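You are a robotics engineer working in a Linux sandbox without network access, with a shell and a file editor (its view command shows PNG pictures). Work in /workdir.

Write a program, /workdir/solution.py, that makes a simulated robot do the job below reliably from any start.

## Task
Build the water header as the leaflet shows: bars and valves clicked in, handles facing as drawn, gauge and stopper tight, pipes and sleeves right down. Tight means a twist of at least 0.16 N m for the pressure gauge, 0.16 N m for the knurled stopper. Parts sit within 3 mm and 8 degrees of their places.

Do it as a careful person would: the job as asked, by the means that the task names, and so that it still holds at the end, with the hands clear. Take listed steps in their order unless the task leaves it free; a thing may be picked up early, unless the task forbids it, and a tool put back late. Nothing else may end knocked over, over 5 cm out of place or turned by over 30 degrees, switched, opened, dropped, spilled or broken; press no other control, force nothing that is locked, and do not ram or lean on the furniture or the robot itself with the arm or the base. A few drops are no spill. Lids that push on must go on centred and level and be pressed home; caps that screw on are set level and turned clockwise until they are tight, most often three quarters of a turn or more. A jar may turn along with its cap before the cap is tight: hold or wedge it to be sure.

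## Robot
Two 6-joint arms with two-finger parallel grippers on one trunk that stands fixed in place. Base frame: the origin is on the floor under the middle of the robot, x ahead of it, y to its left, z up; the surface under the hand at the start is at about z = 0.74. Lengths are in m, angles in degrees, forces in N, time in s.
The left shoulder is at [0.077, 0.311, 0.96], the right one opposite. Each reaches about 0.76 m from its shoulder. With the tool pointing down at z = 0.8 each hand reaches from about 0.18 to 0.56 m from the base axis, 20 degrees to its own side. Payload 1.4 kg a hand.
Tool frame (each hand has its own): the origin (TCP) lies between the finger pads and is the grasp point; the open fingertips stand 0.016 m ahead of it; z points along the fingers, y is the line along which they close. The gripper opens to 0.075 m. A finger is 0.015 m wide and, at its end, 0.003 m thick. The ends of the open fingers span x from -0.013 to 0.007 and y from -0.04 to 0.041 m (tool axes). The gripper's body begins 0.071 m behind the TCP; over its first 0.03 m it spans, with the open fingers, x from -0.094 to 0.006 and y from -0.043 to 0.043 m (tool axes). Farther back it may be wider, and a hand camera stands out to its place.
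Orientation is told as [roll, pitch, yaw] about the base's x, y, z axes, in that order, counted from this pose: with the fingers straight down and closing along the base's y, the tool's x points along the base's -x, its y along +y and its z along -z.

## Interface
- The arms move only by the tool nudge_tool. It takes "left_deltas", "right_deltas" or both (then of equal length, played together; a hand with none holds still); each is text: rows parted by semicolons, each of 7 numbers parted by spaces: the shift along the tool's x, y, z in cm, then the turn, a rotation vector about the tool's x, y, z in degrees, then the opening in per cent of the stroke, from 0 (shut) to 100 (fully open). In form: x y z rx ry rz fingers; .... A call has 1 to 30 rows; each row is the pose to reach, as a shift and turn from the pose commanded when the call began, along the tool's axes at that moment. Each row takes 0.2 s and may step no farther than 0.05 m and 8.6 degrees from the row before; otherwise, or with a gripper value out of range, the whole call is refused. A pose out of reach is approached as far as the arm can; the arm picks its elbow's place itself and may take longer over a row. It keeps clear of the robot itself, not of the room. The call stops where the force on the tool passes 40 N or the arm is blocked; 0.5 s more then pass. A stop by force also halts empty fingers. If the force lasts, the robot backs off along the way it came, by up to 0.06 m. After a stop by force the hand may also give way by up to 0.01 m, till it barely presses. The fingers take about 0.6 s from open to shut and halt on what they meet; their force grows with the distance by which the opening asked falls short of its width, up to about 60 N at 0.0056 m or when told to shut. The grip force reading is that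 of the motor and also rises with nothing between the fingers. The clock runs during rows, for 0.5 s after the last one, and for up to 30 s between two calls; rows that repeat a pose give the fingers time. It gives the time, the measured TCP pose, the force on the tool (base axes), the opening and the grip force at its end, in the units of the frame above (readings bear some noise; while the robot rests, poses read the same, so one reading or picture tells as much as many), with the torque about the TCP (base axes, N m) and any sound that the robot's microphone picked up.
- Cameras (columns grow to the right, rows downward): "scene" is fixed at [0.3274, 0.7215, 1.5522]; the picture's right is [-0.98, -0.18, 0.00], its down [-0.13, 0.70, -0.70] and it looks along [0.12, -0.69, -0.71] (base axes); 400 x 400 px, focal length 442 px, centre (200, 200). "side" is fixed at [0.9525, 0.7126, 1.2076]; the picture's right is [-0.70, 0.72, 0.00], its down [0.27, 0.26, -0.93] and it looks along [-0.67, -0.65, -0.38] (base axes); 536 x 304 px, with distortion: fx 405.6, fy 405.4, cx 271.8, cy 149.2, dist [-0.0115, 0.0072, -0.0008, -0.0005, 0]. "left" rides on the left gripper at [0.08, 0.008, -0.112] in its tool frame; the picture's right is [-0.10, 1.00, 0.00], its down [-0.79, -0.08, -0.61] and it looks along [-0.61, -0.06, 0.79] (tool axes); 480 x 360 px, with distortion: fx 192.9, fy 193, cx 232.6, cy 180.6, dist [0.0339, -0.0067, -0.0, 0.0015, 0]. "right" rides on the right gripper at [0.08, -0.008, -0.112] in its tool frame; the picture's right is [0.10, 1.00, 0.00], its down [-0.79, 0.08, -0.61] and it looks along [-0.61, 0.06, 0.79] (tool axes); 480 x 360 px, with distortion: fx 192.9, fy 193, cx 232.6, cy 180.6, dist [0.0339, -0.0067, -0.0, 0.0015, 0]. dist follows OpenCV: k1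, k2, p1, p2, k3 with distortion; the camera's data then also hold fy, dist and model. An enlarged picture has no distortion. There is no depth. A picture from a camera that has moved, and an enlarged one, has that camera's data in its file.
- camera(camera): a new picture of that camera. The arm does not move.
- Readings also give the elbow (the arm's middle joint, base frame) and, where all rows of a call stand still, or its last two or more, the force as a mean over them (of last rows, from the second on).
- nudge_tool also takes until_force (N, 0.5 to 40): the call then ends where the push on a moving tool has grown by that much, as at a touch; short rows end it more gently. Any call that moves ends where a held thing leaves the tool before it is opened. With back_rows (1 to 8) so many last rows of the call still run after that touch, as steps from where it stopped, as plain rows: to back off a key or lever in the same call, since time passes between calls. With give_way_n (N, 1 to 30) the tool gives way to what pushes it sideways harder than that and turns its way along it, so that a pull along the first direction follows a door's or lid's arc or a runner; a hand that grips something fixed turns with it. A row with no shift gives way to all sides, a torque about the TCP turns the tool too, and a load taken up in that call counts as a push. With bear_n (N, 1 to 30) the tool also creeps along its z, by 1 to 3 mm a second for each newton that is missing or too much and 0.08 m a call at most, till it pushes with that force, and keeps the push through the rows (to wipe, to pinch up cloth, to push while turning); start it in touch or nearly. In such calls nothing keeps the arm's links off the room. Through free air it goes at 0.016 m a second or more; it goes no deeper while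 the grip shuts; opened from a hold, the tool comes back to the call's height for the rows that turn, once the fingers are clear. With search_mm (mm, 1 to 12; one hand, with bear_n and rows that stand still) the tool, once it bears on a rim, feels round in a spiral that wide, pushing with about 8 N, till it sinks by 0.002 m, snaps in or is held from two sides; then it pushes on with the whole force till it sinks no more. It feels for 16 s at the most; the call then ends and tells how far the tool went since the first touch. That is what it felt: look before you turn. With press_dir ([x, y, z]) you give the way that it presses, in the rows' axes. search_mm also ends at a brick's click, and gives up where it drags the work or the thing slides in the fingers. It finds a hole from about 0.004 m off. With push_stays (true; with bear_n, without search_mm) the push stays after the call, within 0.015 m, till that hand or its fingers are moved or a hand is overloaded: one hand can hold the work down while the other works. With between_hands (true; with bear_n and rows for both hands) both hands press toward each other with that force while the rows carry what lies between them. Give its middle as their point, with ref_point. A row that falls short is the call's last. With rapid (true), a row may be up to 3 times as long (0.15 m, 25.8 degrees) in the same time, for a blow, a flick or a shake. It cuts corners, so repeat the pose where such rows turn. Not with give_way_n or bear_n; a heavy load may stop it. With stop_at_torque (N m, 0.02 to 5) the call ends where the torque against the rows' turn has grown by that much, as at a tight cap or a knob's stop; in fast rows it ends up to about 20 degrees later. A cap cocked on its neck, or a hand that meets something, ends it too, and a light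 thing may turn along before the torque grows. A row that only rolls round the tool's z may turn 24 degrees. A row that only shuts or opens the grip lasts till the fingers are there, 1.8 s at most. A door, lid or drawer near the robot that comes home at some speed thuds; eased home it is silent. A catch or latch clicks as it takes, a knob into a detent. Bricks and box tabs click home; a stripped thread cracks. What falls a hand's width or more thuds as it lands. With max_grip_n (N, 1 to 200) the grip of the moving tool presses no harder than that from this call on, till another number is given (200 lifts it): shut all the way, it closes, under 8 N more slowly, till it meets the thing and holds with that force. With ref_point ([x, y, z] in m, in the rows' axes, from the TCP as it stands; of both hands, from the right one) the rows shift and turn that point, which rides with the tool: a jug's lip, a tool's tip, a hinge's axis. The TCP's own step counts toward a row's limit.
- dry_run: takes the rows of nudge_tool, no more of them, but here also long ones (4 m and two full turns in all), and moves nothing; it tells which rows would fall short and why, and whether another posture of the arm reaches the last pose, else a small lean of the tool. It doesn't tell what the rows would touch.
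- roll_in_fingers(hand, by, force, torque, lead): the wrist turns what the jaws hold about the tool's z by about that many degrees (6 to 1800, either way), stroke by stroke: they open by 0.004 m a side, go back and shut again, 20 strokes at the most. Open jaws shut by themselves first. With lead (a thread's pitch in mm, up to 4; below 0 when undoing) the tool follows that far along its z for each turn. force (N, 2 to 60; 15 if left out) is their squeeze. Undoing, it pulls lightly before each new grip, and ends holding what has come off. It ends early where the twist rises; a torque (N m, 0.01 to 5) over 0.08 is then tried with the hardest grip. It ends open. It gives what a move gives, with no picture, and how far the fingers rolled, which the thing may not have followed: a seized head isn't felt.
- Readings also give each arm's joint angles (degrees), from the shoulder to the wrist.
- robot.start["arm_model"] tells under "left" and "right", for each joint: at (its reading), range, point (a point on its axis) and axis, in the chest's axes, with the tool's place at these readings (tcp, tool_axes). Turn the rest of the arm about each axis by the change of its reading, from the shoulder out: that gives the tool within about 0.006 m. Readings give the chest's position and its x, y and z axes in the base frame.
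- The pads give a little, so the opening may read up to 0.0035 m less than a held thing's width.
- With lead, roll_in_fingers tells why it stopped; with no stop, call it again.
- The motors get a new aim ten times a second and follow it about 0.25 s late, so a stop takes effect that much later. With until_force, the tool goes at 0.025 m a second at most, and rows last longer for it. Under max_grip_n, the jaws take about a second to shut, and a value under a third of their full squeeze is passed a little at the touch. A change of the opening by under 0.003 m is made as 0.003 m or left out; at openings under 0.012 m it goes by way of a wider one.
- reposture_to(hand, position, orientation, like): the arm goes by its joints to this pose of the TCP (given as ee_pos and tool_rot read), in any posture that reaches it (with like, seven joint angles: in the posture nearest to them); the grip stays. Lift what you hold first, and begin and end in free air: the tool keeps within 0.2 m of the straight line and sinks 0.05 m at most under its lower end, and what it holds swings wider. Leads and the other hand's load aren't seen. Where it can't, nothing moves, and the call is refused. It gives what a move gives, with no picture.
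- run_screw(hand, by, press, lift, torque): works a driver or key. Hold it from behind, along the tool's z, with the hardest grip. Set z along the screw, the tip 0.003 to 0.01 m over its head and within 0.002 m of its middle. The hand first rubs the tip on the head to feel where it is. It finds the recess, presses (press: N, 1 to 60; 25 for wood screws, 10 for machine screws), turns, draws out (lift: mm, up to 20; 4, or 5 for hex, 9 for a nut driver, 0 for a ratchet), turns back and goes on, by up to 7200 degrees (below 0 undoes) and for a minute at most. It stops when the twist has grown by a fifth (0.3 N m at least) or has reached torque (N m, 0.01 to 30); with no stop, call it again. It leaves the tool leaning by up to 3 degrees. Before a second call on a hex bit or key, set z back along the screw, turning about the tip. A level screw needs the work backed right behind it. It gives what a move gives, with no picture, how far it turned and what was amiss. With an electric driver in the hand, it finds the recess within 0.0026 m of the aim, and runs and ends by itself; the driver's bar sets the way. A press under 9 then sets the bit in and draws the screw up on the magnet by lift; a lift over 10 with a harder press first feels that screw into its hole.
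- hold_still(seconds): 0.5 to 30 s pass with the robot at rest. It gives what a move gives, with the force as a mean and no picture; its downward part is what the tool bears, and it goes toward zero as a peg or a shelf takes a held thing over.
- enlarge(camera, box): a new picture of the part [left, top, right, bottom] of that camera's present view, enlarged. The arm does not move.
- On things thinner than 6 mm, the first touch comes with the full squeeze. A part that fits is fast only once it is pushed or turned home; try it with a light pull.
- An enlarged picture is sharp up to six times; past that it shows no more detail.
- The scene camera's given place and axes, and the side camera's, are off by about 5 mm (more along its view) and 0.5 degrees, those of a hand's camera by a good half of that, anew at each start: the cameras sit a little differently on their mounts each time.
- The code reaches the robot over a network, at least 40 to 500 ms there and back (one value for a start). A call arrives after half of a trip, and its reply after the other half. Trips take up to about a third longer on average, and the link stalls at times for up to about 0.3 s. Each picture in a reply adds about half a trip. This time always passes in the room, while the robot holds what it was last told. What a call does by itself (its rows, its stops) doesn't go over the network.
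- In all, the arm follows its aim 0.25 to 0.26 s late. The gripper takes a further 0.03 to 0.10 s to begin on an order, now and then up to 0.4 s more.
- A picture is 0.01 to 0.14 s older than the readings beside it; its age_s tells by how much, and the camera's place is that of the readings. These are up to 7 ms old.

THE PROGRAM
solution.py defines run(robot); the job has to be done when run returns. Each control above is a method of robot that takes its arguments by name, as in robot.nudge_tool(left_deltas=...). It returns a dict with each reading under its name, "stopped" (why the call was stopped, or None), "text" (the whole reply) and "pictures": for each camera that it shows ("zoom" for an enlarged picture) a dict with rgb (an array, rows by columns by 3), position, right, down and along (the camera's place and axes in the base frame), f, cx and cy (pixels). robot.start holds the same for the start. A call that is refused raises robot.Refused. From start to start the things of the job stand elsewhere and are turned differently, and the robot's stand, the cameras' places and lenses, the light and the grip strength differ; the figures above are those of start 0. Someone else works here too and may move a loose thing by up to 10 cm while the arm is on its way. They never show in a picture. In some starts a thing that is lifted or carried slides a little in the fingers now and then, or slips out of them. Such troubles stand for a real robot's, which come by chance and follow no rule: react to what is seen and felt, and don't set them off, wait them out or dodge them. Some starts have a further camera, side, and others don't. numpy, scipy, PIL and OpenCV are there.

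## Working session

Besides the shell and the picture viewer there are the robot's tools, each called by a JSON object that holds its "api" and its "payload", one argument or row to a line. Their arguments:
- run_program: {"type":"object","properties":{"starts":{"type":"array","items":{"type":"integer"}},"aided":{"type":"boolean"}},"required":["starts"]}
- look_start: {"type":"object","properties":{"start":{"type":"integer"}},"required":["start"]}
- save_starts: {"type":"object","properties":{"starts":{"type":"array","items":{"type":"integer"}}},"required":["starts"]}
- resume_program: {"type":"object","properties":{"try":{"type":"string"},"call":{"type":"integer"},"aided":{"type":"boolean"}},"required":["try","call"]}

Start 0 reads:
time_s: 0.0
left_ee_pos: [0.2625, 0.4633, 1.0177]
left_tool_rot: [0.4, 0.0, 0.6]
left_ft_force: [0.0, 0.1, 0.2]
left_torque: [-0.01, -0.02, 0.03]
left_gripper_width: 0.0749
left_gripper_force: 0.0
left_joint angles: [-33.5, 5.5, 0.0, 90.3, 84.0, 90.3, -32.8]
left_elbow: [0.098, 0.325, 1.2228]
right_ee_pos: [0.2629, -0.4604, 0.9772]
right_tool_rot: [-0.1, 1.0, -0.8]
right_ft_force: [0.0, 0.0, -1.2]
right_torque: [0.01, 0.02, -0.03]
right_gripper_width: 0.0749
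right_gripper_force: 0.0
right_joint angles: [-32.7, 5.7, 0.0, 99.5, 75.6, 90.6, -32.0]
right_elbow: [0.099, -0.3251, 1.223]
chest position: [0.0, -0.0, 0.9599]
chest axes: [[1.0, -0.0004, 0.0], [0.0004, 1.0, 0.0], [0.0, 0.0, 1.0]]
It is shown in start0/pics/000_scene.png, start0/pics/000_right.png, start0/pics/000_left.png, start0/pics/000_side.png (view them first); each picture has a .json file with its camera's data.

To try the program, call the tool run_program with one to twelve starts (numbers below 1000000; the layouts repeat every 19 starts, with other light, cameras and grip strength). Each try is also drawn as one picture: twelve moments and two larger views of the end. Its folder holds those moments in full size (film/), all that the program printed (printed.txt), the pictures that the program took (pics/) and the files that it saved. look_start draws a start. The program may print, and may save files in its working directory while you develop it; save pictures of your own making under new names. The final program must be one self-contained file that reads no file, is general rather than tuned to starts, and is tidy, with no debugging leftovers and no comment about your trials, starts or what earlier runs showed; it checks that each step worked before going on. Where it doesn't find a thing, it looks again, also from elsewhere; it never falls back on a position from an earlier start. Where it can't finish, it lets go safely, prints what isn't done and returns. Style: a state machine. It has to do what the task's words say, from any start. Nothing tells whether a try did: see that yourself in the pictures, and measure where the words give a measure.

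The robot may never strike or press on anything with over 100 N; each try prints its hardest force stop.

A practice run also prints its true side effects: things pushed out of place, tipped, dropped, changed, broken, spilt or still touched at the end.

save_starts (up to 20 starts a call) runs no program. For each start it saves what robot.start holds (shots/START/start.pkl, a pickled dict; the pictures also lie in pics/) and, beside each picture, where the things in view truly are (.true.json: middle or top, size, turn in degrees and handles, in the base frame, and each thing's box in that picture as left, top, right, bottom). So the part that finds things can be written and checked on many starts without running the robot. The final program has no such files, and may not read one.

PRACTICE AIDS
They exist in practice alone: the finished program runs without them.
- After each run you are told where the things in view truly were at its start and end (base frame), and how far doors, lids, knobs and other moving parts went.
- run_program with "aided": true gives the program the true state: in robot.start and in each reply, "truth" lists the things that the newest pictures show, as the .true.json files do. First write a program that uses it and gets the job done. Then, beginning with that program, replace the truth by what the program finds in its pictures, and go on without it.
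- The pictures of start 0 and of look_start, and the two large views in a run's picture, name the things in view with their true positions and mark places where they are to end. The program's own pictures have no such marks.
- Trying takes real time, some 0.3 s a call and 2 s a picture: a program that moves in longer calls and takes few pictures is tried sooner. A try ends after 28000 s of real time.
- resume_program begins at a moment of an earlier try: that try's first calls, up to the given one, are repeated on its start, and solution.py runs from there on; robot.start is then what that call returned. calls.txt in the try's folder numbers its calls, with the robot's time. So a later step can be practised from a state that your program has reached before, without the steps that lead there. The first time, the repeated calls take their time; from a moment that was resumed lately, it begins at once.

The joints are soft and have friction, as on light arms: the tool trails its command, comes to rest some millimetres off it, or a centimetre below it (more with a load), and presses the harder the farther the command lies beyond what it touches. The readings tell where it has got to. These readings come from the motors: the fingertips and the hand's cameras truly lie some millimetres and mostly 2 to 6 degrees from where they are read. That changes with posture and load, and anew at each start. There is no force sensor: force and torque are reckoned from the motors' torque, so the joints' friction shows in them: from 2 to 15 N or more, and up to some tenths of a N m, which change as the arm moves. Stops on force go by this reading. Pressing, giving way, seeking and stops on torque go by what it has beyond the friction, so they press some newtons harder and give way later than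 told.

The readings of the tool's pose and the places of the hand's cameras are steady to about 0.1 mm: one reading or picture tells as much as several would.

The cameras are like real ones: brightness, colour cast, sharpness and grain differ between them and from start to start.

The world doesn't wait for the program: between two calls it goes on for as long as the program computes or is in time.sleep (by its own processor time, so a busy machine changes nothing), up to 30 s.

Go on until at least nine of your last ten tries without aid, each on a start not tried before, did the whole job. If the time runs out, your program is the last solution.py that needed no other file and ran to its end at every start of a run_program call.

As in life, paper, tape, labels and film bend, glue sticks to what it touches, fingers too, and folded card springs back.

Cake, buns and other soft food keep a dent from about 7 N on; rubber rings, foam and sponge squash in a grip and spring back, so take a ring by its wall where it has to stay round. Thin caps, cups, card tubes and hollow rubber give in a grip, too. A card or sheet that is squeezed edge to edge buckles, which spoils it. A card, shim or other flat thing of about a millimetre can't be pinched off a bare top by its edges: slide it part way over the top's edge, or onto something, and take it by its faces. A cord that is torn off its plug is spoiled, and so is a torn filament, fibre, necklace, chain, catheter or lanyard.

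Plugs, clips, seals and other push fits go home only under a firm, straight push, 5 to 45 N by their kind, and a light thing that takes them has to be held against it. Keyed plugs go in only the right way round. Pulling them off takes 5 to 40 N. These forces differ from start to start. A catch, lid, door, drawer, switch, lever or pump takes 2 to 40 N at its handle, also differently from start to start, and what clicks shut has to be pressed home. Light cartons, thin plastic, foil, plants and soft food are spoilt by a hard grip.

```bash
cd /workdir; ls -laR . | head -50; for f in start0/pics/*.json; do echo $f; cat $f; echo; done; nproc; free -g; python3 -V
```

```text
.:
total 16
drwxr-xr-x  4 agent agent 4096 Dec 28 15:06 .
drwxr-xr-x 22 root  root  4096 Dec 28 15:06 ..
drwxr-xr-x  2 agent agent 4096 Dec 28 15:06 pics
drwxr-xr-x  3 agent agent 4096 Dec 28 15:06 start0

./pics:
total 8
drwxr-xr-x 2 agent agent 4096 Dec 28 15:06 .
drwxr-xr-x 4 agent agent 4096 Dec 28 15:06 ..

./start0:
total 12
drwxr-xr-x 3 agent agent 4096 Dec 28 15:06 .
drwxr-xr-x 4 agent agent 4096 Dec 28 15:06 ..
drwxr-xr-x 2 agent agent 4096 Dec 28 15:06 pics

./start0/pics:
total 1084
drwxr-xr-x 2 agent agent   4096 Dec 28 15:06 .
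drwxr-xr-x 3 agent agent   4096 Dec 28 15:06 ..
-rw-r--r-- 1 agent agent    274 Jan  1  1970 000_left.json
-rw-r--r-- 1 agent agent 281268 Jan  1  1970 000_left.png
-rw-r--r-- 1 agent agent    274 Jan  1  1970 000_right.json
-rw-r--r-- 1 agent agent 256141 Jan  1  1970 000_right.png
-rw-r--r-- 1 agent agent    197 Jan  1  1970 000_scene.json
-rw-r--r-- 1 agent agent 288237 Jan  1  1970 000_scene.png
-rw-r--r-- 1 agent agent    277 Jan  1  1970 000_side.json
-rw-r--r-- 1 agent agent 251923 Jan  1  1970 000_side.png
start0/pics/000_left.json
{"position": [0.1827, 0.4697, 1.1291], "right": [0.0884, 0.9961, 0.0062], "down": [0.7882, -0.0738, 0.6109], "along": [0.609, -0.0492, -0.7917], "f": 192.9, "cx": 232.6, "cy": 180.6, "fy": 193.0, "dist": [0.0339, -0.0067, -0.0, 0.0015, 0], "model": "radial", "age_s": 0.038}
start0/pics/000_right.json
{"position": [0.1846, -0.4665, 1.0892], "right": [-0.083, 0.9966, -0.0009], "down": [0.799, 0.0671, 0.5975], "along": [0.5955, 0.0489, -0.8019], "f": 192.9, "cx": 232.6, "cy": 180.6, "fy": 193.0, "dist": [0.0339, -0.0067, -0.0, 0.0015, 0], "model": "radial", "age_s": 0.033}
start0/pics/000_scene.json
{"position": [0.3274, 0.7215, 1.5522], "right": [-0.984, -0.178, 0.0], "down": [-0.1271, 0.7025, -0.7003], "along": [0.1247, -0.6891, -0.7139], "f": 441.6, "cx": 200.0, "cy": 200.0, "age_s": 0.066}
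start0/pics/000_side.json
{"position": [0.9525, 0.7126, 1.2076], "right": [-0.6963, 0.7177, 0.0], "down": [0.2695, 0.2615, -0.9268], "along": [-0.6652, -0.6454, -0.3755], "f": 405.6, "cx": 271.8, "cy": 149.2, "fy": 405.4, "dist": [-0.0115, 0.0072, -0.0008, -0.0005, 0], "model": "radial", "age_s": 0.05}
2
               total        used        free      shared  buff/cache   available
Mem:               3           0           3           0           0           3
Swap:              0           0           0
Python 3.13.15
```

View /workdir/start0/pics/000_scene.png

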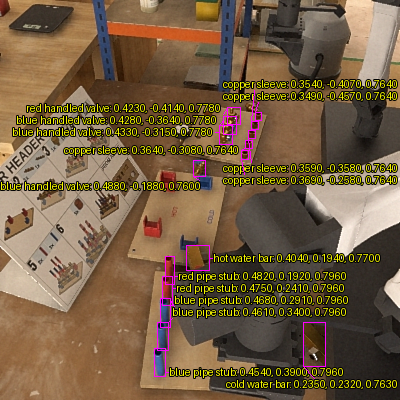

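View /workdir/start0/pics/000_right.png

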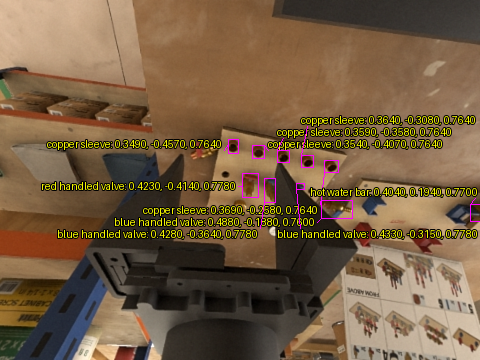

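View /workdir/start0/pics/000_left.png

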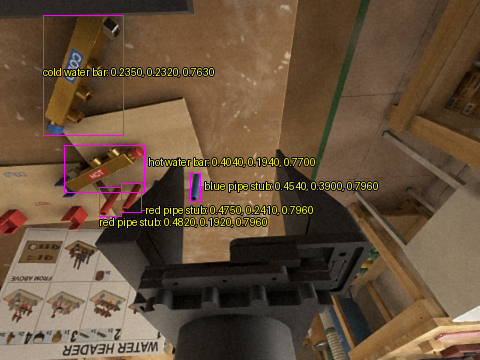

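View /workdir/start0/pics/000_side.png

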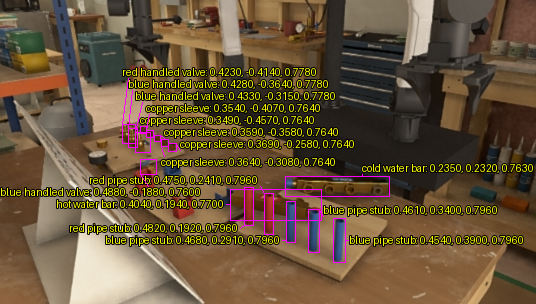

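{"api": "save_starts", "payload": {
  "starts": [0,1,2,3,4,5,6,7,8,9,10,11,12,13,14,15,16,17,18]
}}

```text
shots/0: start.pkl, pics/000_scene.true.json, pics/000_right.true.json, pics/000_left.true.json, pics/000_side.true.json
shots/1: start.pkl, pics/000_scene.true.json, pics/000_right.true.json, pics/000_left.true.json, pics/000_side.true.json
shots/2: start.pkl, pics/000_scene.true.json, pics/000_right.true.json, pics/000_left.true.json, pics/000_side.true.json
shots/3: start.pkl, pics/000_scene.true.json, pics/000_right.true.json, pics/000_left.true.json, pics/000_side.true.json
shots/4: start.pkl, pics/000_scene.true.json, pics/000_right.true.json, pics/000_left.true.json, pics/000_side.true.json
shots/5: start.pkl, pics/000_scene.true.json, pics/000_right.true.json, pics/000_left.true.json, pics/000_side.true.json
shots/6: start.pkl, pics/000_scene.true.json, pics/000_right.true.json, pics/000_left.true.json, pics/000_side.true.json
shots/7: start.pkl, pics/000_scene.true.json, pics/000_right.true.json, pics/000_left.true.json, pics/000_side.true.json
shots/8: start.pkl, pics/000_scene.true.json, pics/000_right.true.json, pics/000_left.true.json, pics/000_side.true.json
shots/9: start.pkl, pics/000_scene.true.json, pics/000_right.true.json, pics/000_left.true.json, pics/000_side.true.json
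shots/10: start.pkl, pics/000_scene.true.json, pics/000_right.true.json, pics/000_left.true.json, pics/000_side.true.json
shots/11: start.pkl, pics/000_scene.true.json, pics/000_right.true.json, pics/000_left.true.json, pics/000_side.true.json
shots/12: start.pkl, pics/000_scene.true.json, pics/000_right.true.json, pics/000_left.true.json, pics/000_side.true.json
shots/13: start.pkl, pics/000_scene.true.json, pics/000_right.true.json, pics/000_left.true.json, pics/000_side.true.json
shots/14: start.pkl, pics/000_scene.true.json, pics/000_right.true.json, pics/000_left.true.json, pics/000_side.true.json
shots/15: start.pkl, pics/000_scene.true.json, pics/000_right.true.json, pics/000_left.true.json, pics/000_side.true.json
shots/16: start.pkl, pics/000_scene.true.json, pics/000_right.true.json, pics/000_left.true.json, pics/000_side.true.json
shots/17: start.pkl, pics/000_scene.true.json, pics/000_right.true.json, pics/000_left.true.json, pics/000_side.true.json
shots/18: start.pkl, pics/000_scene.true.json, pics/000_right.true.json, pics/000_left.true.json, pics/000_side.true.json
```

```bash
cd /workdir; ls -la shots/0 shots/0/pics; for f in shots/0/pics/*.true.json; do echo $f; cat $f; echo; done; python3 -c "
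import pickle
d=pickle.load(open('shots/0/start.pkl','rb'))
for k,v in d.items():
    if k=='pictures':
        for c,p in v.items():
            print(c,{a:(b if a!='rgb' else b.shape) for a,b in p.items()})
    else: print(k,repr(v))
"; pip list 2>/dev/null
```

```text
shots/0:
total 1976
drwxr-xr-x  3 agent agent    4096 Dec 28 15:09 .
drwxr-xr-x 21 agent agent    4096 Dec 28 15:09 ..
drwxr-xr-x  2 agent agent    4096 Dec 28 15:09 pics
-rw-r--r--  1 agent agent 2010981 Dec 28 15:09 start.pkl

shots/0/pics:
total 1076
drwxr-xr-x 2 agent agent   4096 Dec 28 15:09 .
drwxr-xr-x 3 agent agent   4096 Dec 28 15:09 ..
-rw-r--r-- 1 agent agent    274 Jan  1  1970 000_left.json
-rw-r--r-- 1 agent agent 288948 Jan  1  1970 000_left.png
-rw-r--r-- 1 agent agent   2519 Jan  1  1970 000_left.true.json
-rw-r--r-- 1 agent agent    274 Jan  1  1970 000_right.json
-rw-r--r-- 1 agent agent 250914 Jan  1  1970 000_right.png
-rw-r--r-- 1 agent agent   2668 Jan  1  1970 000_right.true.json
-rw-r--r-- 1 agent agent    197 Jan  1  1970 000_scene.json
-rw-r--r-- 1 agent agent 278347 Jan  1  1970 000_scene.png
-rw-r--r-- 1 agent agent   2842 Jan  1  1970 000_scene.true.json
-rw-r--r-- 1 agent agent    277 Jan  1  1970 000_side.json
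-rw-r--r-- 1 agent agent 234246 Jan  1  1970 000_side.png
-rw-r--r-- 1 agent agent   2842 Jan  1  1970 000_side.true.json
shots/0/pics/000_left.true.json
{"time_s": 0.0, "things": [{"name": "blue pipe stub", "centre": [0.454, 0.39, 0.796], "size": [0.016, 0.016, 0.08], "yaw": -82.0, "tilt": 0, "foot_top_z": [0.756, 0.836], "box": [190, 173, 200, 201]}, {"name": "copper sleeve", "centre": [0.349, -0.457, 0.764], "size": [0.02, 0.02, 0.016], "yaw": -96.0, "tilt": 0, "foot_top_z": [0.756, 0.772]}, {"name": "blue pipe stub", "centre": [0.461, 0.34, 0.796], "size": [0.016, 0.016, 0.08], "yaw": -82.0, "tilt": 0, "foot_top_z": [0.756, 0.836]}, {"name": "copper sleeve", "centre": [0.354, -0.407, 0.764], "size": [0.02, 0.02, 0.016], "yaw": -96.0, "tilt": 0, "foot_top_z": [0.756, 0.772]}, {"name": "blue pipe stub", "centre": [0.468, 0.291, 0.796], "size": [0.016, 0.016, 0.08], "yaw": -82.0, "tilt": 0, "foot_top_z": [0.756, 0.836]}, {"name": "copper sleeve", "centre": [0.359, -0.358, 0.764], "size": [0.02, 0.02, 0.016], "yaw": -96.0, "tilt": 0, "foot_top_z": [0.756, 0.772]}, {"name": "red pipe stub", "centre": [0.475, 0.241, 0.796], "size": [0.016, 0.016, 0.08], "yaw": -82.0, "tilt": 0, "foot_top_z": [0.756, 0.836], "box": [121, 183, 141, 212]}, {"name": "copper sleeve", "centre": [0.364, -0.308, 0.764], "size": [0.02, 0.02, 0.016], "yaw": -96.0, "tilt": 0, "foot_top_z": [0.756, 0.772]}, {"name": "red pipe stub", "centre": [0.482, 0.192, 0.796], "size": [0.016, 0.016, 0.08], "yaw": -82.0, "tilt": 0, "foot_top_z": [0.756, 0.836], "box": [99, 187, 121, 216]}, {"name": "copper sleeve", "centre": [0.369, -0.258, 0.764], "size": [0.02, 0.02, 0.016], "yaw": -96.0, "tilt": 0, "foot_top_z": [0.756, 0.772]}, {"name": "cold water bar", "centre": [0.235, 0.232, 0.763], "size": [0.246, 0.028,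 0.042], "yaw": 138.0, "tilt": 86, "foot_top_z": [0.739, 0.787], "box": [43, 15, 123, 135]}, {"name": "blue handled valve", "centre": [0.488, -0.188, 0.76], "size": [0.029, 0.036, 0.068], "yaw": -3.0, "tilt": 81, "foot_top_z": [0.734, 0.786]}, {"name": "blue handled valve", "centre": [0.433, -0.315, 0.778], "size": [0.029, 0.036, 0.068], "yaw": -96.0, "tilt": 0, "foot_top_z": [0.744, 0.812]}, {"name": "blue handled valve", "centre": [0.428, -0.364, 0.778], "size": [0.029, 0.036, 0.068], "yaw": -96.0, "tilt": 0, "foot_top_z": [0.744, 0.812]}, {"name": "hot water bar", "centre": [0.404, 0.194, 0.77], "size": [0.196, 0.028, 0.042], "yaw": -66.0, "tilt": 90, "foot_top_z": [0.756, 0.784], "box": [64, 145, 144, 192]}, {"name": "red handled valve", "centre": [0.423, -0.414, 0.778], "size": [0.029, 0.036, 0.068], "yaw": -96.0, "tilt": 0, "foot_top_z": [0.744, 0.812]}]}
shots/0/pics/000_right.true.json
{"time_s": 0.0, "things": [{"name": "blue pipe stub", "centre": [0.454, 0.39, 0.796], "size": [0.016, 0.016, 0.08], "yaw": -82.0, "tilt": 0, "foot_top_z": [0.756, 0.836]}, {"name": "copper sleeve", "centre": [0.349, -0.457, 0.764], "size": [0.02, 0.02, 0.016], "yaw": -96.0, "tilt": 0, "foot_top_z": [0.756, 0.772], "box": [228, 139, 238, 153]}, {"name": "blue pipe stub", "centre": [0.461, 0.34, 0.796], "size": [0.016, 0.016, 0.08], "yaw": -82.0, "tilt": 0, "foot_top_z": [0.756, 0.836]}, {"name": "copper sleeve", "centre": [0.354, -0.407, 0.764], "size": [0.02, 0.02, 0.016], "yaw": -96.0, "tilt": 0, "foot_top_z": [0.756, 0.772], "box": [252, 145, 264, 158]}, {"name": "blue pipe stub", "centre": [0.468, 0.291, 0.796], "size": [0.016, 0.016, 0.08], "yaw": -82.0, "tilt": 0, "foot_top_z": [0.756, 0.836]}, {"name": "copper sleeve", "centre": [0.359, -0.358, 0.764], "size": [0.02, 0.02, 0.016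], "yaw": -96.0, "tilt": 0, "foot_top_z": [0.756, 0.772], "box": [277, 150, 289, 162]}, {"name": "red pipe stub", "centre": [0.475, 0.241, 0.796], "size": [0.016, 0.016, 0.08], "yaw": -82.0, "tilt": 0, "foot_top_z": [0.756, 0.836]}, {"name": "copper sleeve", "centre": [0.364, -0.308, 0.764], "size": [0.02, 0.02, 0.016], "yaw": -96.0, "tilt": 0, "foot_top_z": [0.756, 0.772], "box": [301, 155, 313, 167]}, {"name": "red pipe stub", "centre": [0.482, 0.192, 0.796], "size": [0.016, 0.016, 0.08], "yaw": -82.0, "tilt": 0, "foot_top_z": [0.756, 0.836]}, {"name": "copper sleeve", "centre": [0.369, -0.258, 0.764], "size": [0.02, 0.02, 0.016], "yaw": -96.0, "tilt": 0, "foot_top_z": [0.756, 0.772], "box": [324, 160, 338, 172]}, {"name": "cold water bar", "centre": [0.235, 0.232, 0.763], "size": [0.246, 0.028, 0.042], "yaw": 138.0, "tilt": 86, "foot_top_z": [0.739, 0.787]}, {"name": "blue handled valve", "centre": [0.488, -0.188, 0.76], "size": [0.029, 0.036, 0.068], "yaw": -3.0, "tilt": 81, "foot_top_z": [0.734, 0.786], "box": [321, 200, 352, 218]}, {"name": "blue handled valve", "centre": [0.433, -0.315, 0.778], "size": [0.029, 0.036, 0.068], "yaw": -96.0, "tilt": 0, "foot_top_z": [0.744, 0.812], "box": [296, 183, 304, 189]}, {"name": "blue handled valve", "centre": [0.428, -0.364, 0.778], "size": [0.029, 0.036, 0.068], "yaw": -96.0, "tilt": 0, "foot_top_z": [0.744, 0.812], "box": [264, 178, 275, 202]}, {"name": "hot water bar", "centre": [0.404, 0.194, 0.77], "size": [0.196, 0.028, 0.042], "yaw": -66.0, "tilt": 90, "foot_top_z": [0.756, 0.784], "box": [470, 204, 481, 221]}, {"name": "red handled valve", "centre": [0.423, -0.414, 0.778], "size": [0.029, 0.036, 0.068], "yaw": -96.0, "tilt": 0, "foot_top_z": [0.744, 0.812], "box": [242, 173, 258, 197]}]}
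shots/0/pics/000_scene.true.json
{"time_s": 0.0, "things": [{"name": "blue pipe stub", "centre": [0.454, 0.39, 0.796], "size": [0.016, 0.016, 0.08], "yaw": -82.0, "tilt": 0, "foot_top_z": [0.756, 0.836], "box": [154, 348, 165, 376]}, {"name": "copper sleeve", "centre": [0.349, -0.457, 0.764], "size": [0.02, 0.02, 0.016], "yaw": -96.0, "tilt": 0, "foot_top_z": [0.756, 0.772], "box": [255, 112, 261, 120]}, {"name": "blue pipe stub", "centre": [0.461, 0.34, 0.796], "size": [0.016, 0.016, 0.08], "yaw": -82.0, "tilt": 0, "foot_top_z": [0.756, 0.836], "box": [157, 322, 168, 350]}, {"name": "copper sleeve", "centre": [0.354, -0.407, 0.764], "size": [0.02, 0.02, 0.016], "yaw": -96.0, "tilt": 0, "foot_top_z": [0.756, 0.772], "box": [251, 121, 258, 129]}, {"name": "blue pipe stub", "centre": [0.468, 0.291, 0.796], "size": [0.016, 0.016, 0.08], "yaw": -82.0, "tilt": 0, "foot_top_z": [0.756, 0.836], "box": [160, 298, 170, 327]}, {"name": "copper sleeve", "centre": [0.359, -0.358, 0.764], "size": [0.02, 0.02, 0.016], "yaw": -96.0, "tilt": 0, "foot_top_z": [0.756, 0.772], "box": [248, 130, 255, 138]}, {"name": "red pipe stub", "centre": [0.475, 0.241, 0.796], "size": [0.016, 0.016, 0.08], "yaw": -82.0, "tilt": 0, "foot_top_z": [0.756, 0.836], "box": [162, 276, 172, 305]}, {"name": "copper sleeve", "centre": [0.364, -0.308, 0.764], "size": [0.02, 0.02, 0.016], "yaw": -96.0, "tilt": 0, "foot_top_z": [0.756, 0.772], "box": [245, 140, 252, 148]}, {"name": "red pipe stub", "centre": [0.482, 0.192, 0.796], "size": [0.016, 0.016, 0.08], "yaw": -82.0, "tilt": 0, "foot_top_z": [0.756, 0.836], "box": [165, 256, 174, 284]}, {"name": "copper sleeve", "centre": [0.369, -0.258, 0.764], "size": [0.02, 0.02, 0.016], "yaw": -96.0, "tilt": 0, "foot_top_z": [0.756, 0.772], "box": [241, 150, 248, 159]},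 {"name": "cold water bar", "centre": [0.235, 0.232, 0.763], "size": [0.246, 0.028, 0.042], "yaw": 138.0, "tilt": 86, "foot_top_z": [0.739, 0.787], "box": [303, 322, 325, 366]}, {"name": "blue handled valve", "centre": [0.488, -0.188, 0.76], "size": [0.029, 0.036, 0.068], "yaw": -3.0, "tilt": 81, "foot_top_z": [0.734, 0.786], "box": [193, 160, 205, 176]}, {"name": "blue handled valve", "centre": [0.433, -0.315, 0.778], "size": [0.029, 0.036, 0.068], "yaw": -96.0, "tilt": 0, "foot_top_z": [0.744, 0.812], "box": [219, 125, 232, 144]}, {"name": "blue handled valve", "centre": [0.428, -0.364, 0.778], "size": [0.029, 0.036, 0.068], "yaw": -96.0, "tilt": 0, "foot_top_z": [0.744, 0.812], "box": [223, 116, 236, 134]}, {"name": "hot water bar", "centre": [0.404, 0.194, 0.77], "size": [0.196, 0.028, 0.042], "yaw": -66.0, "tilt": 90, "foot_top_z": [0.756, 0.784], "box": [186, 245, 209, 270]}, {"name": "red handled valve", "centre": [0.423, -0.414, 0.778], "size": [0.029, 0.036, 0.068], "yaw": -96.0, "tilt": 0, "foot_top_z": [0.744, 0.812], "box": [227, 107, 240, 124]}]}
shots/0/pics/000_side.true.json
{"time_s": 0.0, "things": [{"name": "blue pipe stub", "centre": [0.454, 0.39, 0.796], "size": [0.016, 0.016, 0.08], "yaw": -82.0, "tilt": 0, "foot_top_z": [0.756, 0.836], "box": [333, 218, 345, 262]}, {"name": "copper sleeve", "centre": [0.349, -0.457, 0.764], "size": [0.02, 0.02, 0.016], "yaw": -96.0, "tilt": 0, "foot_top_z": [0.756, 0.772], "box": [140, 126, 146, 133]}, {"name": "blue pipe stub", "centre": [0.461, 0.34, 0.796], "size": [0.016, 0.016, 0.08], "yaw": -82.0, "tilt": 0, "foot_top_z": [0.756, 0.836], "box": [308, 209, 319, 252]}, {"name": "copper sleeve", "centre": [0.354, -0.407, 0.764], "size": [0.02, 0.02, 0.016], "yaw": -96.0, "tilt": 0, "foot_top_z": [0.756, 0.772],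 "box": [146, 130, 153, 137]}, {"name": "blue pipe stub", "centre": [0.468, 0.291, 0.796], "size": [0.016, 0.016, 0.08], "yaw": -82.0, "tilt": 0, "foot_top_z": [0.756, 0.836], "box": [286, 201, 295, 242]}, {"name": "copper sleeve", "centre": [0.359, -0.358, 0.764], "size": [0.02, 0.02, 0.016], "yaw": -96.0, "tilt": 0, "foot_top_z": [0.756, 0.772], "box": [154, 135, 160, 141]}, {"name": "red pipe stub", "centre": [0.475, 0.241, 0.796], "size": [0.016, 0.016, 0.08], "yaw": -82.0, "tilt": 0, "foot_top_z": [0.756, 0.836], "box": [264, 193, 273, 234]}, {"name": "copper sleeve", "centre": [0.364, -0.308, 0.764], "size": [0.02, 0.02, 0.016], "yaw": -96.0, "tilt": 0, "foot_top_z": [0.756, 0.772], "box": [161, 139, 168, 146]}, {"name": "red pipe stub", "centre": [0.482, 0.192, 0.796], "size": [0.016, 0.016, 0.08], "yaw": -82.0, "tilt": 0, "foot_top_z": [0.756, 0.836], "box": [244, 187, 253, 225]}, {"name": "copper sleeve", "centre": [0.369, -0.258, 0.764], "size": [0.02, 0.02, 0.016], "yaw": -96.0, "tilt": 0, "foot_top_z": [0.756, 0.772], "box": [168, 143, 176, 151]}, {"name": "cold water bar", "centre": [0.235, 0.232, 0.763], "size": [0.246, 0.028, 0.042], "yaw": 138.0, "tilt": 86, "foot_top_z": [0.739, 0.787], "box": [285, 176, 389, 196]}, {"name": "blue handled valve", "centre": [0.488, -0.188, 0.76], "size": [0.029, 0.036, 0.068], "yaw": -3.0, "tilt": 81, "foot_top_z": [0.734, 0.786], "box": [140, 159, 156, 174]}, {"name": "blue handled valve", "centre": [0.433, -0.315, 0.778], "size": [0.029, 0.036, 0.068], "yaw": -96.0, "tilt": 0, "foot_top_z": [0.744, 0.812], "box": [135, 132, 150, 152]}, {"name": "blue handled valve", "centre": [0.428, -0.364, 0.778], "size": [0.029, 0.036, 0.068], "yaw": -96.0, "tilt": 0, "foot_top_z": [0.744, 0.812], "box": [128, 128, 137, 147]}, {"name":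 "hot water bar", "centre": [0.404, 0.194, 0.77], "size": [0.196, 0.028, 0.042], "yaw": -66.0, "tilt": 90, "foot_top_z": [0.756, 0.784], "box": [230, 189, 321, 220]}, {"name": "red handled valve", "centre": [0.423, -0.414, 0.778], "size": [0.029, 0.036, 0.068], "yaw": -96.0, "tilt": 0, "foot_top_z": [0.744, 0.812], "box": [122, 124, 135, 143]}]}
stopped None
text 'time_s: 0.0\nleft_ee_pos: [0.2625, 0.4633, 1.0177]\nleft_tool_rot: [0.4, 0.0, 0.6]\nleft_ft_force: [0.0, 0.1, 0.2]\nleft_torque: [-0.01, -0.02, 0.03]\nleft_gripper_width: 0.0749\nleft_gripper_force: 0.0\nleft_joint angles: [-33.5, 5.5, 0.0, 90.3, 84.0, 90.3, -32.8]\nleft_elbow: [0.098, 0.325, 1.2228]\nright_ee_pos: [0.2629, -0.4604, 0.9772]\nright_tool_rot: [-0.1, 1.0, -0.8]\nright_ft_force: [0.0, 0.0, -1.2]\nright_torque: [0.01, 0.02, -0.03]\nright_gripper_width: 0.0749\nright_gripper_force: 0.0\nright_joint angles: [-32.7, 5.7, 0.0, 99.5, 75.6, 90.6, -32.0]\nright_elbow: [0.099, -0.3251, 1.223]\nchest position: [0.0, -0.0, 0.9599]\nchest axes: [[1.0, -0.0004, 0.0], [0.0004, 1.0, 0.0], [0.0, 0.0, 1.0]]'
time_s 0.0
left_ee_pos [0.2625, 0.4633, 1.0177]
left_tool_rot [0.4, 0.0, 0.6]
left_ft_force [0.0, 0.1, 0.2]
left_torque [-0.01, -0.02, 0.03]
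left_gripper_width 0.0749
left_gripper_force 0.0
left_joint angles [-33.5, 5.5, 0.0, 90.3, 84.0, 90.3, -32.8]
left_elbow [0.098, 0.325, 1.2228]
right_ee_pos [0.2629, -0.4604, 0.9772]
right_tool_rot [-0.1, 1.0, -0.8]
right_ft_force [0.0, 0.0, -1.2]
right_torque [0.01, 0.02, -0.03]
right_gripper_width 0.0749
right_gripper_force 0.0
right_joint angles [-32.7, 5.7, 0.0, 99.5, 75.6, 90.6, -32.0]
right_elbow [0.099, -0.3251, 1.223]
chest position [0.0, -0.0, 0.9599]
chest axes [[1.0, -0.0004, 0.0], [0.0004, 1.0, 0.0], [0.0, 0.0, 1.0]]
scene {'position': array([0.3274, 0.7215, 1.5522]), 'right': array([-0.984, -0.178,  0.   ]), 'down': array([-0.1271,  0.7025, -0.7003]), 'along': array([ 0.1247, -0.6891, -0.7139]), 'f': 441.6, 'cx': 200.0, 'cy': 200.0, 'age_s': 0.066, 'rgb': (400, 400, 3)}
right {'position': array([ 0.1846, -0.4665,  1.0892]), 'right': array([-8.300e-02,  9.966e-01, -9.000e-04]), 'down': array([0.799 , 0.0671, 0.5975]), 'along': array([ 0.5955,  0.0489, -0.8019]), 'f': 192.9, 'cx': 232.6, 'cy': 180.6, 'fy': 193.0, 'dist': array([ 0.0339, -0.0067, -0.    ,  0.0015,  0.    ]), 'model': 'radial', 'age_s': 0.033, 'rgb': (360, 480, 3)}
left {'position': array([0.1827, 0.4697, 1.1291]), 'right': array([0.0884, 0.9961, 0.0062]), 'down': array([ 0.7882, -0.0738,  0.6109]), 'along': array([ 0.609 , -0.0492, -0.7917]), 'f': 192.9, 'cx': 232.6, 'cy': 180.6, 'fy': 193.0, 'dist': array([ 0.0339, -0.0067, -0.    ,  0.0015,  0.    ]), 'model': 'radial', 'age_s': 0.038, 'rgb': (360, 480, 3)}
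side {'position': array([0.9525, 0.7126, 1.2076]), 'right': array([-0.6963,  0.7177,  0.    ]), 'down': array([ 0.2695,  0.2615, -0.9268]), 'along': array([-0.6652, -0.6454, -0.3755]), 'f': 405.6, 'cx': 271.8, 'cy': 149.2, 'fy': 405.4, 'dist': array([-0.0115,  0.0072, -0.0008, -0.0005,  0.    ]), 'model': 'radial', 'age_s': 0.05, 'rgb': (304, 536, 3)}
arm_model {'left': {'at': [-33.45, 5.46, 0.0, 90.3, 84.03, 90.34, -32.84], 'range': [[-148.0, 173.0], [-88.0, 118.0], [0.0, 0.0], [2.0, 175.0], [-88.0, 88.0], [2.0, 178.0], [-118.0, 118.0]], 'point': [[0.06, 0.3, -0.0409], [0.0767, 0.311, 0.0], [0.0767, 0.311, 0.0], [0.0977, 0.3249, 0.2628], [0.3061, 0.4625, 0.2979], [0.3393, 0.4845, 0.2241], [0.3063, 0.463, 0.1886]], 'axis': [[0.0, 0.0, -1.0], [-0.5512, 0.8344, 0.0], [0.0, 0.0, 0.0], [-0.5512, 0.8344, 0.0], [-0.5512, 0.8344, 0.0], [0.8344, 0.5512, 0.0036], [0.0003, -0.007, 1.0]], 'slides': [False, False, False, False, False, False, False], 'tcp': [0.2623, 0.4634, 0.0576], 'tool_axes': [[-0.9999, -0.0107, 0.0002], [-0.0107, 0.9999, 0.007], [-0.0003, 0.007, -1.0]]}, 'right': {'at': [-32.72, 5.68, 0.0, 99.47, 75.65, 90.65, -31.96], 'range': [[-148.0, 173.0], [-88.0, 118.0], [0.0, 0.0], [2.0, 175.0], [-88.0, 88.0], [2.0, 178.0], [-118.0, 118.0]], 'point': [[0.06, -0.3, -0.0409], [0.0768, -0.3108, 0.0], [0.0768, -0.3108, 0.0], [0.0988, -0.3249, 0.2627], [0.311, -0.4612, 0.2566], [0.3433, -0.482, 0.182], [0.3095, -0.4608, 0.1473]], 'axis': [[0.0, 0.0, 1.0], [0.5406, 0.8413, 0.0], [0.0, 0.0, 0.0], [0.5406, 0.8413, 0.0], [0.5406, 0.8413, 0.0], [-0.8412, 0.5405, 0.014], [-0.0179, -0.002, -0.9998]], 'slides': [False, False, False, False, False, False, False], 'tcp': [0.2631, -0.4604, 0.0171], 'tool_axes': [[-0.9998, 0.0132, 0.0179], [0.0132, 0.9999, -0.0022], [-0.0179, -0.002, -0.9998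]]}}
```

```bash
cd /workdir; mkdir -p tmp; python3 -c "
import cv2, numpy, scipy, PIL
print(cv2.__version__, numpy.__version__, scipy.__version__, PIL.__version__)
import pkgutil
print(sorted(m.name for m in pkgutil.iter_modules() if 'site-packages' in str(m.module_finder)))
"; which gcc g++ cc clang; lscpu | head -30
cat > tmp/mont.py <<'E'
import cv2, numpy as np, sys
def mont(files,out,cols=2,scale=1.0):
    ims=[cv2.imread(f) for f in files]
    ims=[cv2.resize(i,None,fx=scale,fy=scale,interpolation=cv2.INTER_CUBIC) for i in ims]
    h=max(i.shape[0] for i in ims); w=max(i.shape[1] for i in ims)
    rows=(len(ims)+cols-1)//cols
    M=np.zeros((rows*h,cols*w,3),np.uint8)
    for k,i in enumerate(ims):
        r,c=divmod(k,cols)
        M[r*h:r*h+i.shape[0],c*w:c*w+i.shape[1]]=i
        cv2.putText(M,files[k][-28:],(c*w+3,r*h+12),cv2.FONT_HERSHEY_SIMPLEX,0.4,(0,255,0),1)
    cv2.imwrite(out,M)
if __name__=='__main__':
    mont(sys.argv[4:],sys.argv[1],int(sys.argv[2]),float(sys.argv[3]))
E
python3 tmp/mont.py tmp/m.png 2 1.8 shots/0/pics/000_{scene,side,left,right}.png
```

```text
4.12.0 2.3.5 1.16.1 12.3.0
['OpenGL', 'PIL', 'absl', 'etils', 'fsspec', 'glfw', 'importlib_resources', 'mujoco', 'numpy', 'scipy', 'typing_extensions', 'zipp']which: no gcc in (/usr/local/sbin:/usr/local/bin:/usr/sbin:/usr/bin:/sbin:/bin)
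which: no g++ in (/usr/local/sbin:/usr/local/bin:/usr/sbin:/usr/bin:/sbin:/bin)
which: no cc in (/usr/local/sbin:/usr/local/bin:/usr/sbin:/usr/bin:/sbin:/bin)
which: no clang in (/usr/local/sbin:/usr/local/bin:/usr/sbin:/usr/bin:/sbin:/bin)
bash: lscpu: command not found
```

View /workdir/tmp/m.png

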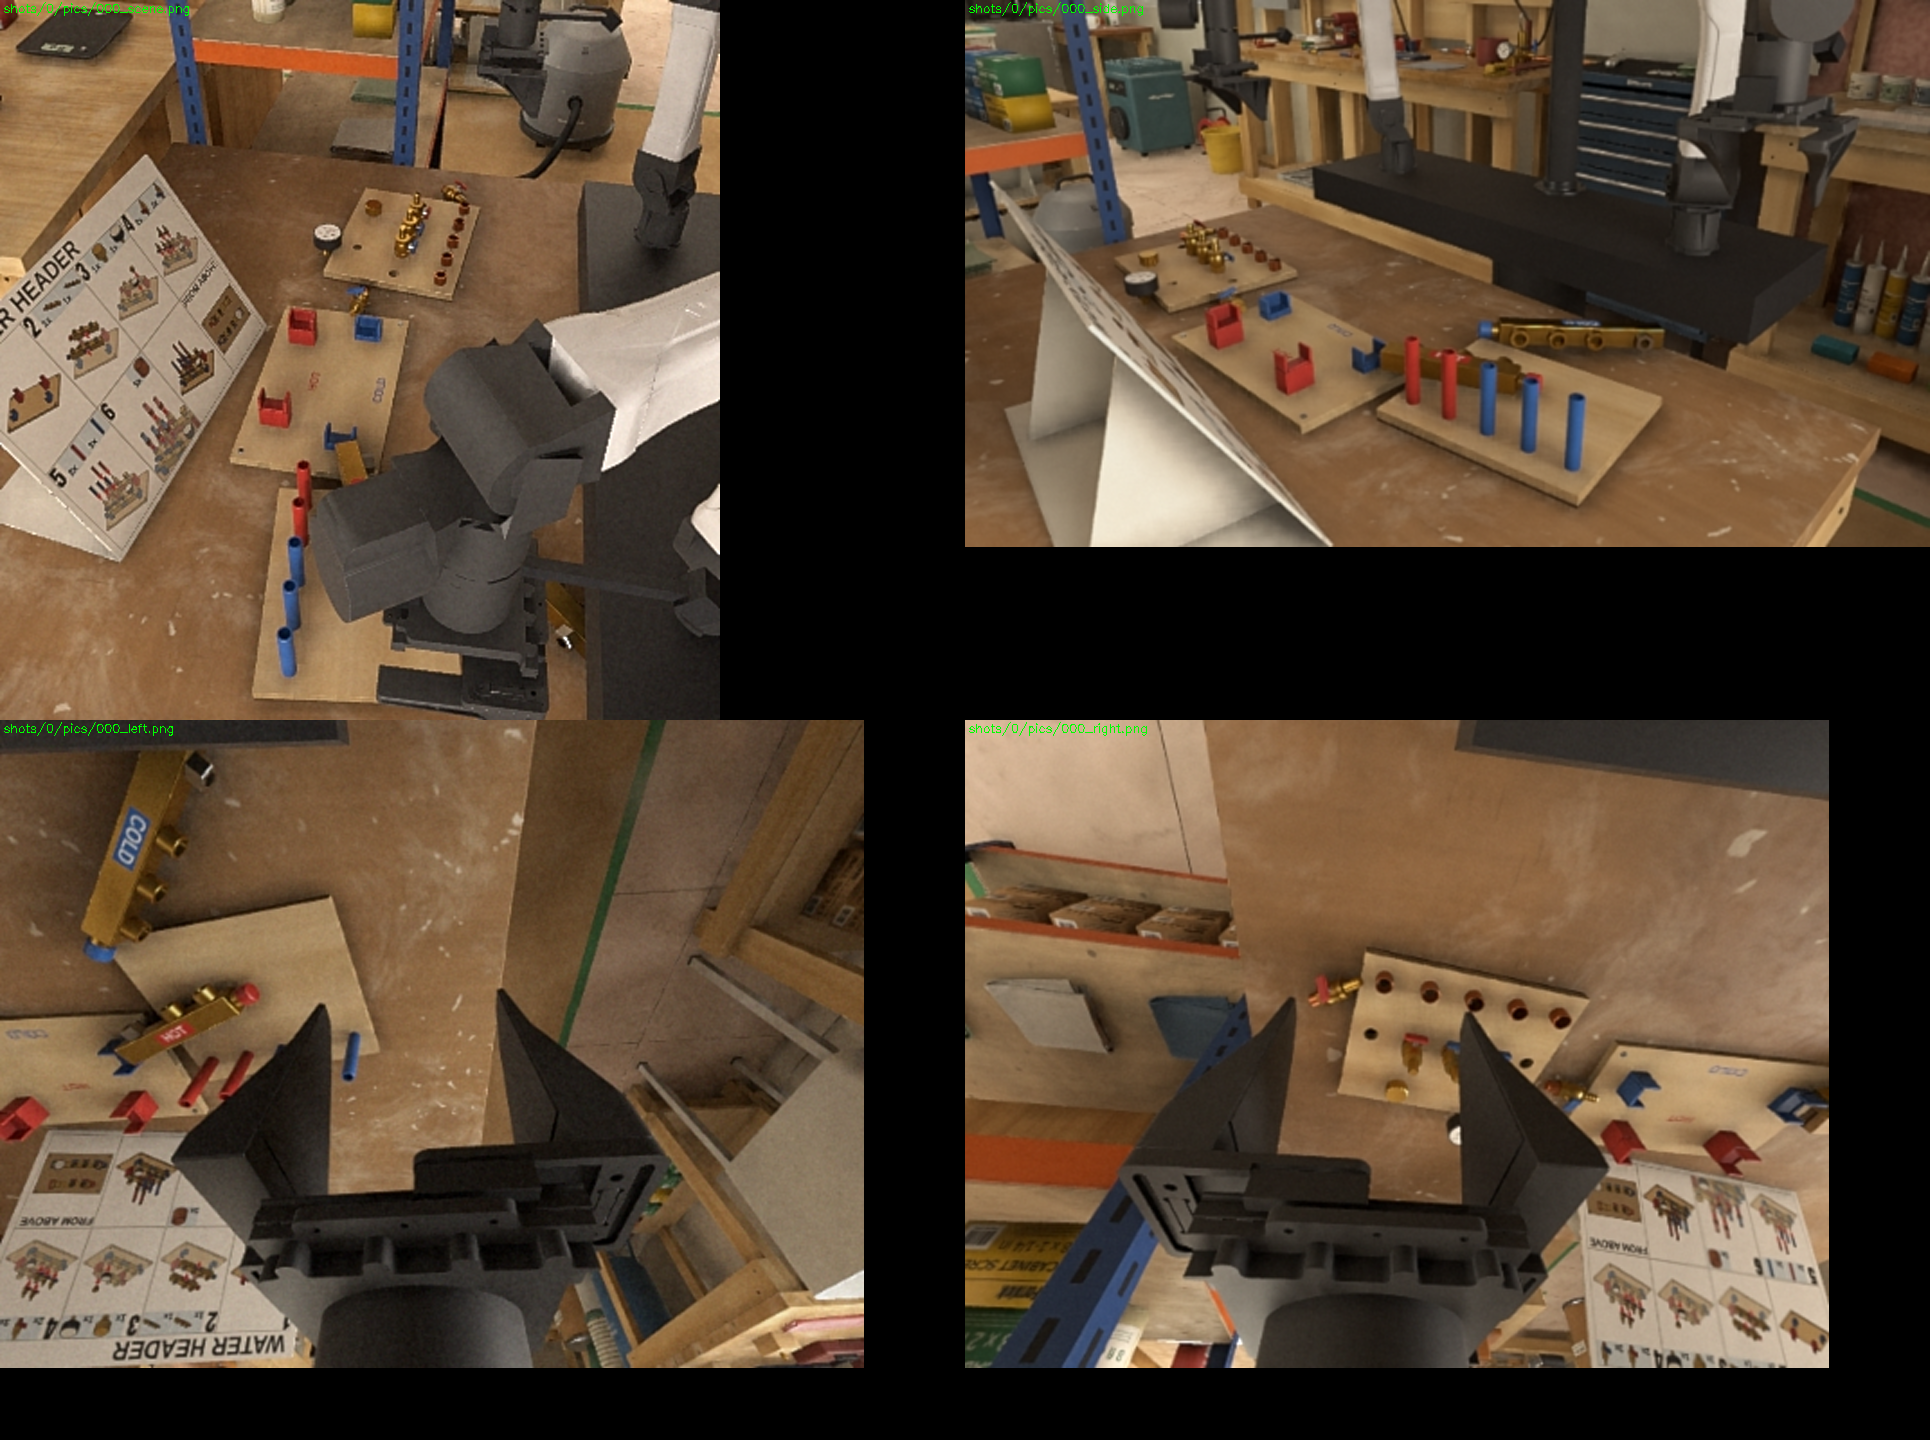

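```bash
cd /workdir; python3 tmp/mont.py tmp/m.png 4 1.2 shots/{1,2,3,4,5,6,7,8,9,10,11,12}/pics/000_scene.png
python3 - <<'E'
import json
for s in range(19):
    t=json.load(open(f'shots/{s}/pics/000_scene.true.json'))
    print('--',s, [k for k in t if k not in('time_s','things')])
    for th in t['things']:
        if 'pipe' in th['name'] or 'sleeve' in th['name']:
            if th['tilt']==0: continue
        if 'valve' in th['name'] and th['tilt']==0: continue
        print('  ',th['name'][:12],th['centre'],th['size'] if 'bar' not in th['name'] and 'valve' not in th['name'] else '',th['yaw'],th['tilt'],th['foot_top_z'], {k:v for k,v in th.items() if k not in ('name','centre','size','yaw','tilt','foot_top_z','box')} or '')
E
```

```text
-- 0 []
   cold water b [0.235, 0.232, 0.763]  138.0 86 [0.739, 0.787] 
   blue handled [0.488, -0.188, 0.76]  -3.0 81 [0.734, 0.786] 
   hot water ba [0.404, 0.194, 0.77]  -66.0 90 [0.756, 0.784] 
-- 1 []
   copper sleev [0.444, -0.407, 0.749] [0.02, 0.02, 0.016] -28.0 90 [0.737, 0.761] 
   cold water b [0.352, 0.253, 0.754]  113.0 90 [0.74, 0.768] 
   hot water ba [0.497, 0.174, 0.768]  105.0 90 [0.751, 0.786] 
-- 2 []
   cold water b [0.33, 0.308, 0.763]  -58.0 94 [0.737, 0.789] 
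   hot water ba [0.503, 0.304, 0.777]  -108.0 0 [0.756, 0.798] 
-- 3 []
   cold water b [0.369, 0.259, 0.76]  -65.0 90 [0.738, 0.783] 
   hot water ba [0.491, 0.388, 0.777]  -79.0 0 [0.756, 0.798] 
-- 4 []
   cold water b [0.34, 0.387, 0.762]  -42.0 94 [0.737, 0.787] 
   hot water ba [0.52, 0.332, 0.77]  96.0 90 [0.756, 0.784] 
-- 5 []
   copper sleev [0.432, -0.41, 0.749] [0.02, 0.02, 0.016] -178.0 90 [0.737, 0.761] 
   cold water b [0.396, 0.4, 0.766]  29.0 85 [0.737, 0.794] 
   hot water ba [0.521, 0.36, 0.777]  -104.0 0 [0.756, 0.798] 
-- 6 []
   cold water b [0.34, 0.21, 0.767]  64.0 82 [0.737, 0.796] 
   hot water ba [0.441, 0.302, 0.77]  -84.0 90 [0.756, 0.784] 
-- 7 []
   copper sleev [0.394, -0.39, 0.749] [0.02, 0.02, 0.016] -15.0 90 [0.736, 0.763] 
   cold water b [0.389, 0.363, 0.761]  90.0 67 [0.74, 0.782] 
   blue handled [0.485, -0.12, 0.775]  73.0 12 [0.738, 0.812] 
   hot water ba [0.53, 0.234, 0.77]  80.0 90 [0.756, 0.784] 
-- 8 []
   cold water b [0.299, 0.265, 0.76]  153.0 70 [0.74, 0.781] 
   blue handled [0.587, -0.062, 0.768]  -159.0 35 [0.73, 0.807] 
   hot water ba [0.437, 0.396, 0.777]  -78.0 0 [0.756, 0.798] 
-- 9 []
   cold water b [0.362, 0.319, 0.77]  -70.0 90 [0.756, 0.784] 
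   hot water ba [0.461, 0.377, 0.77]  -55.0 90 [0.756, 0.784] 
-- 10 []
   cold water b [0.288, 0.153, 0.764]  4.0 91 [0.737, 0.791] 
   hot water ba [0.427, 0.25, 0.777]  -76.0 0 [0.756, 0.798] 
-- 11 []
   copper sleev [0.335, -0.356, 0.749] [0.02, 0.02, 0.016] 165.0 90 [0.737, 0.761] 
   cold water b [0.277, 0.43, 0.754]  116.0 90 [0.74, 0.768] 
   hot water ba [0.423, 0.468, 0.77]  107.0 90 [0.756, 0.784] 
-- 12 []
   cold water b [0.368, 0.249, 0.77]  -109.0 90 [0.754, 0.786] 
   hot water ba [0.49, 0.336, 0.777]  -106.0 0 [0.756, 0.798] 
-- 13 []
   copper sleev [0.419, -0.118, 0.763] [0.02, 0.02, 0.016] -140.0 20 [0.751, 0.775] 
   cold water b [0.321, 0.38, 0.764]  65.0 83 [0.738, 0.791] 
   hot water ba [0.438, 0.441, 0.77]  -95.0 90 [0.756, 0.784] 
-- 14 []
   copper sleev [0.347, -0.205, 0.749] [0.02, 0.02, 0.016] 179.0 90 [0.737, 0.761] 
   cold water b [0.339, 0.316, 0.768]  -178.0 90 [0.74, 0.797] 
   hot water ba [0.457, 0.168, 0.77]  -85.0 90 [0.756, 0.784] 
-- 15 []
   cold water b [0.352, 0.342, 0.763]  -62.0 101 [0.735, 0.792] 
   hot water ba [0.519, 0.24, 0.77]  90.0 90 [0.756, 0.784] 
-- 16 []
   copper sleev [0.453, -0.357, 0.75] [0.02, 0.02, 0.016] -13.0 90 [0.736, 0.763] 
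   cold water b [0.286, 0.356, 0.761]  -80.0 101 [0.737, 0.785] 
   hot water ba [0.41, 0.483, 0.77]  126.0 90 [0.756, 0.784] 
-- 17 []
   cold water b [0.389, 0.289, 0.77]  75.0 90 [0.756, 0.784] 
   hot water ba [0.462, 0.431, 0.777]  -82.0 0 [0.756, 0.798] 
-- 18 []
   cold water b [0.398, 0.268, 0.77]  -73.0 90 [0.756, 0.784] 
   hot water ba [0.49, 0.4, 0.77]  -84.0 90 [0.756, 0.784] 
```

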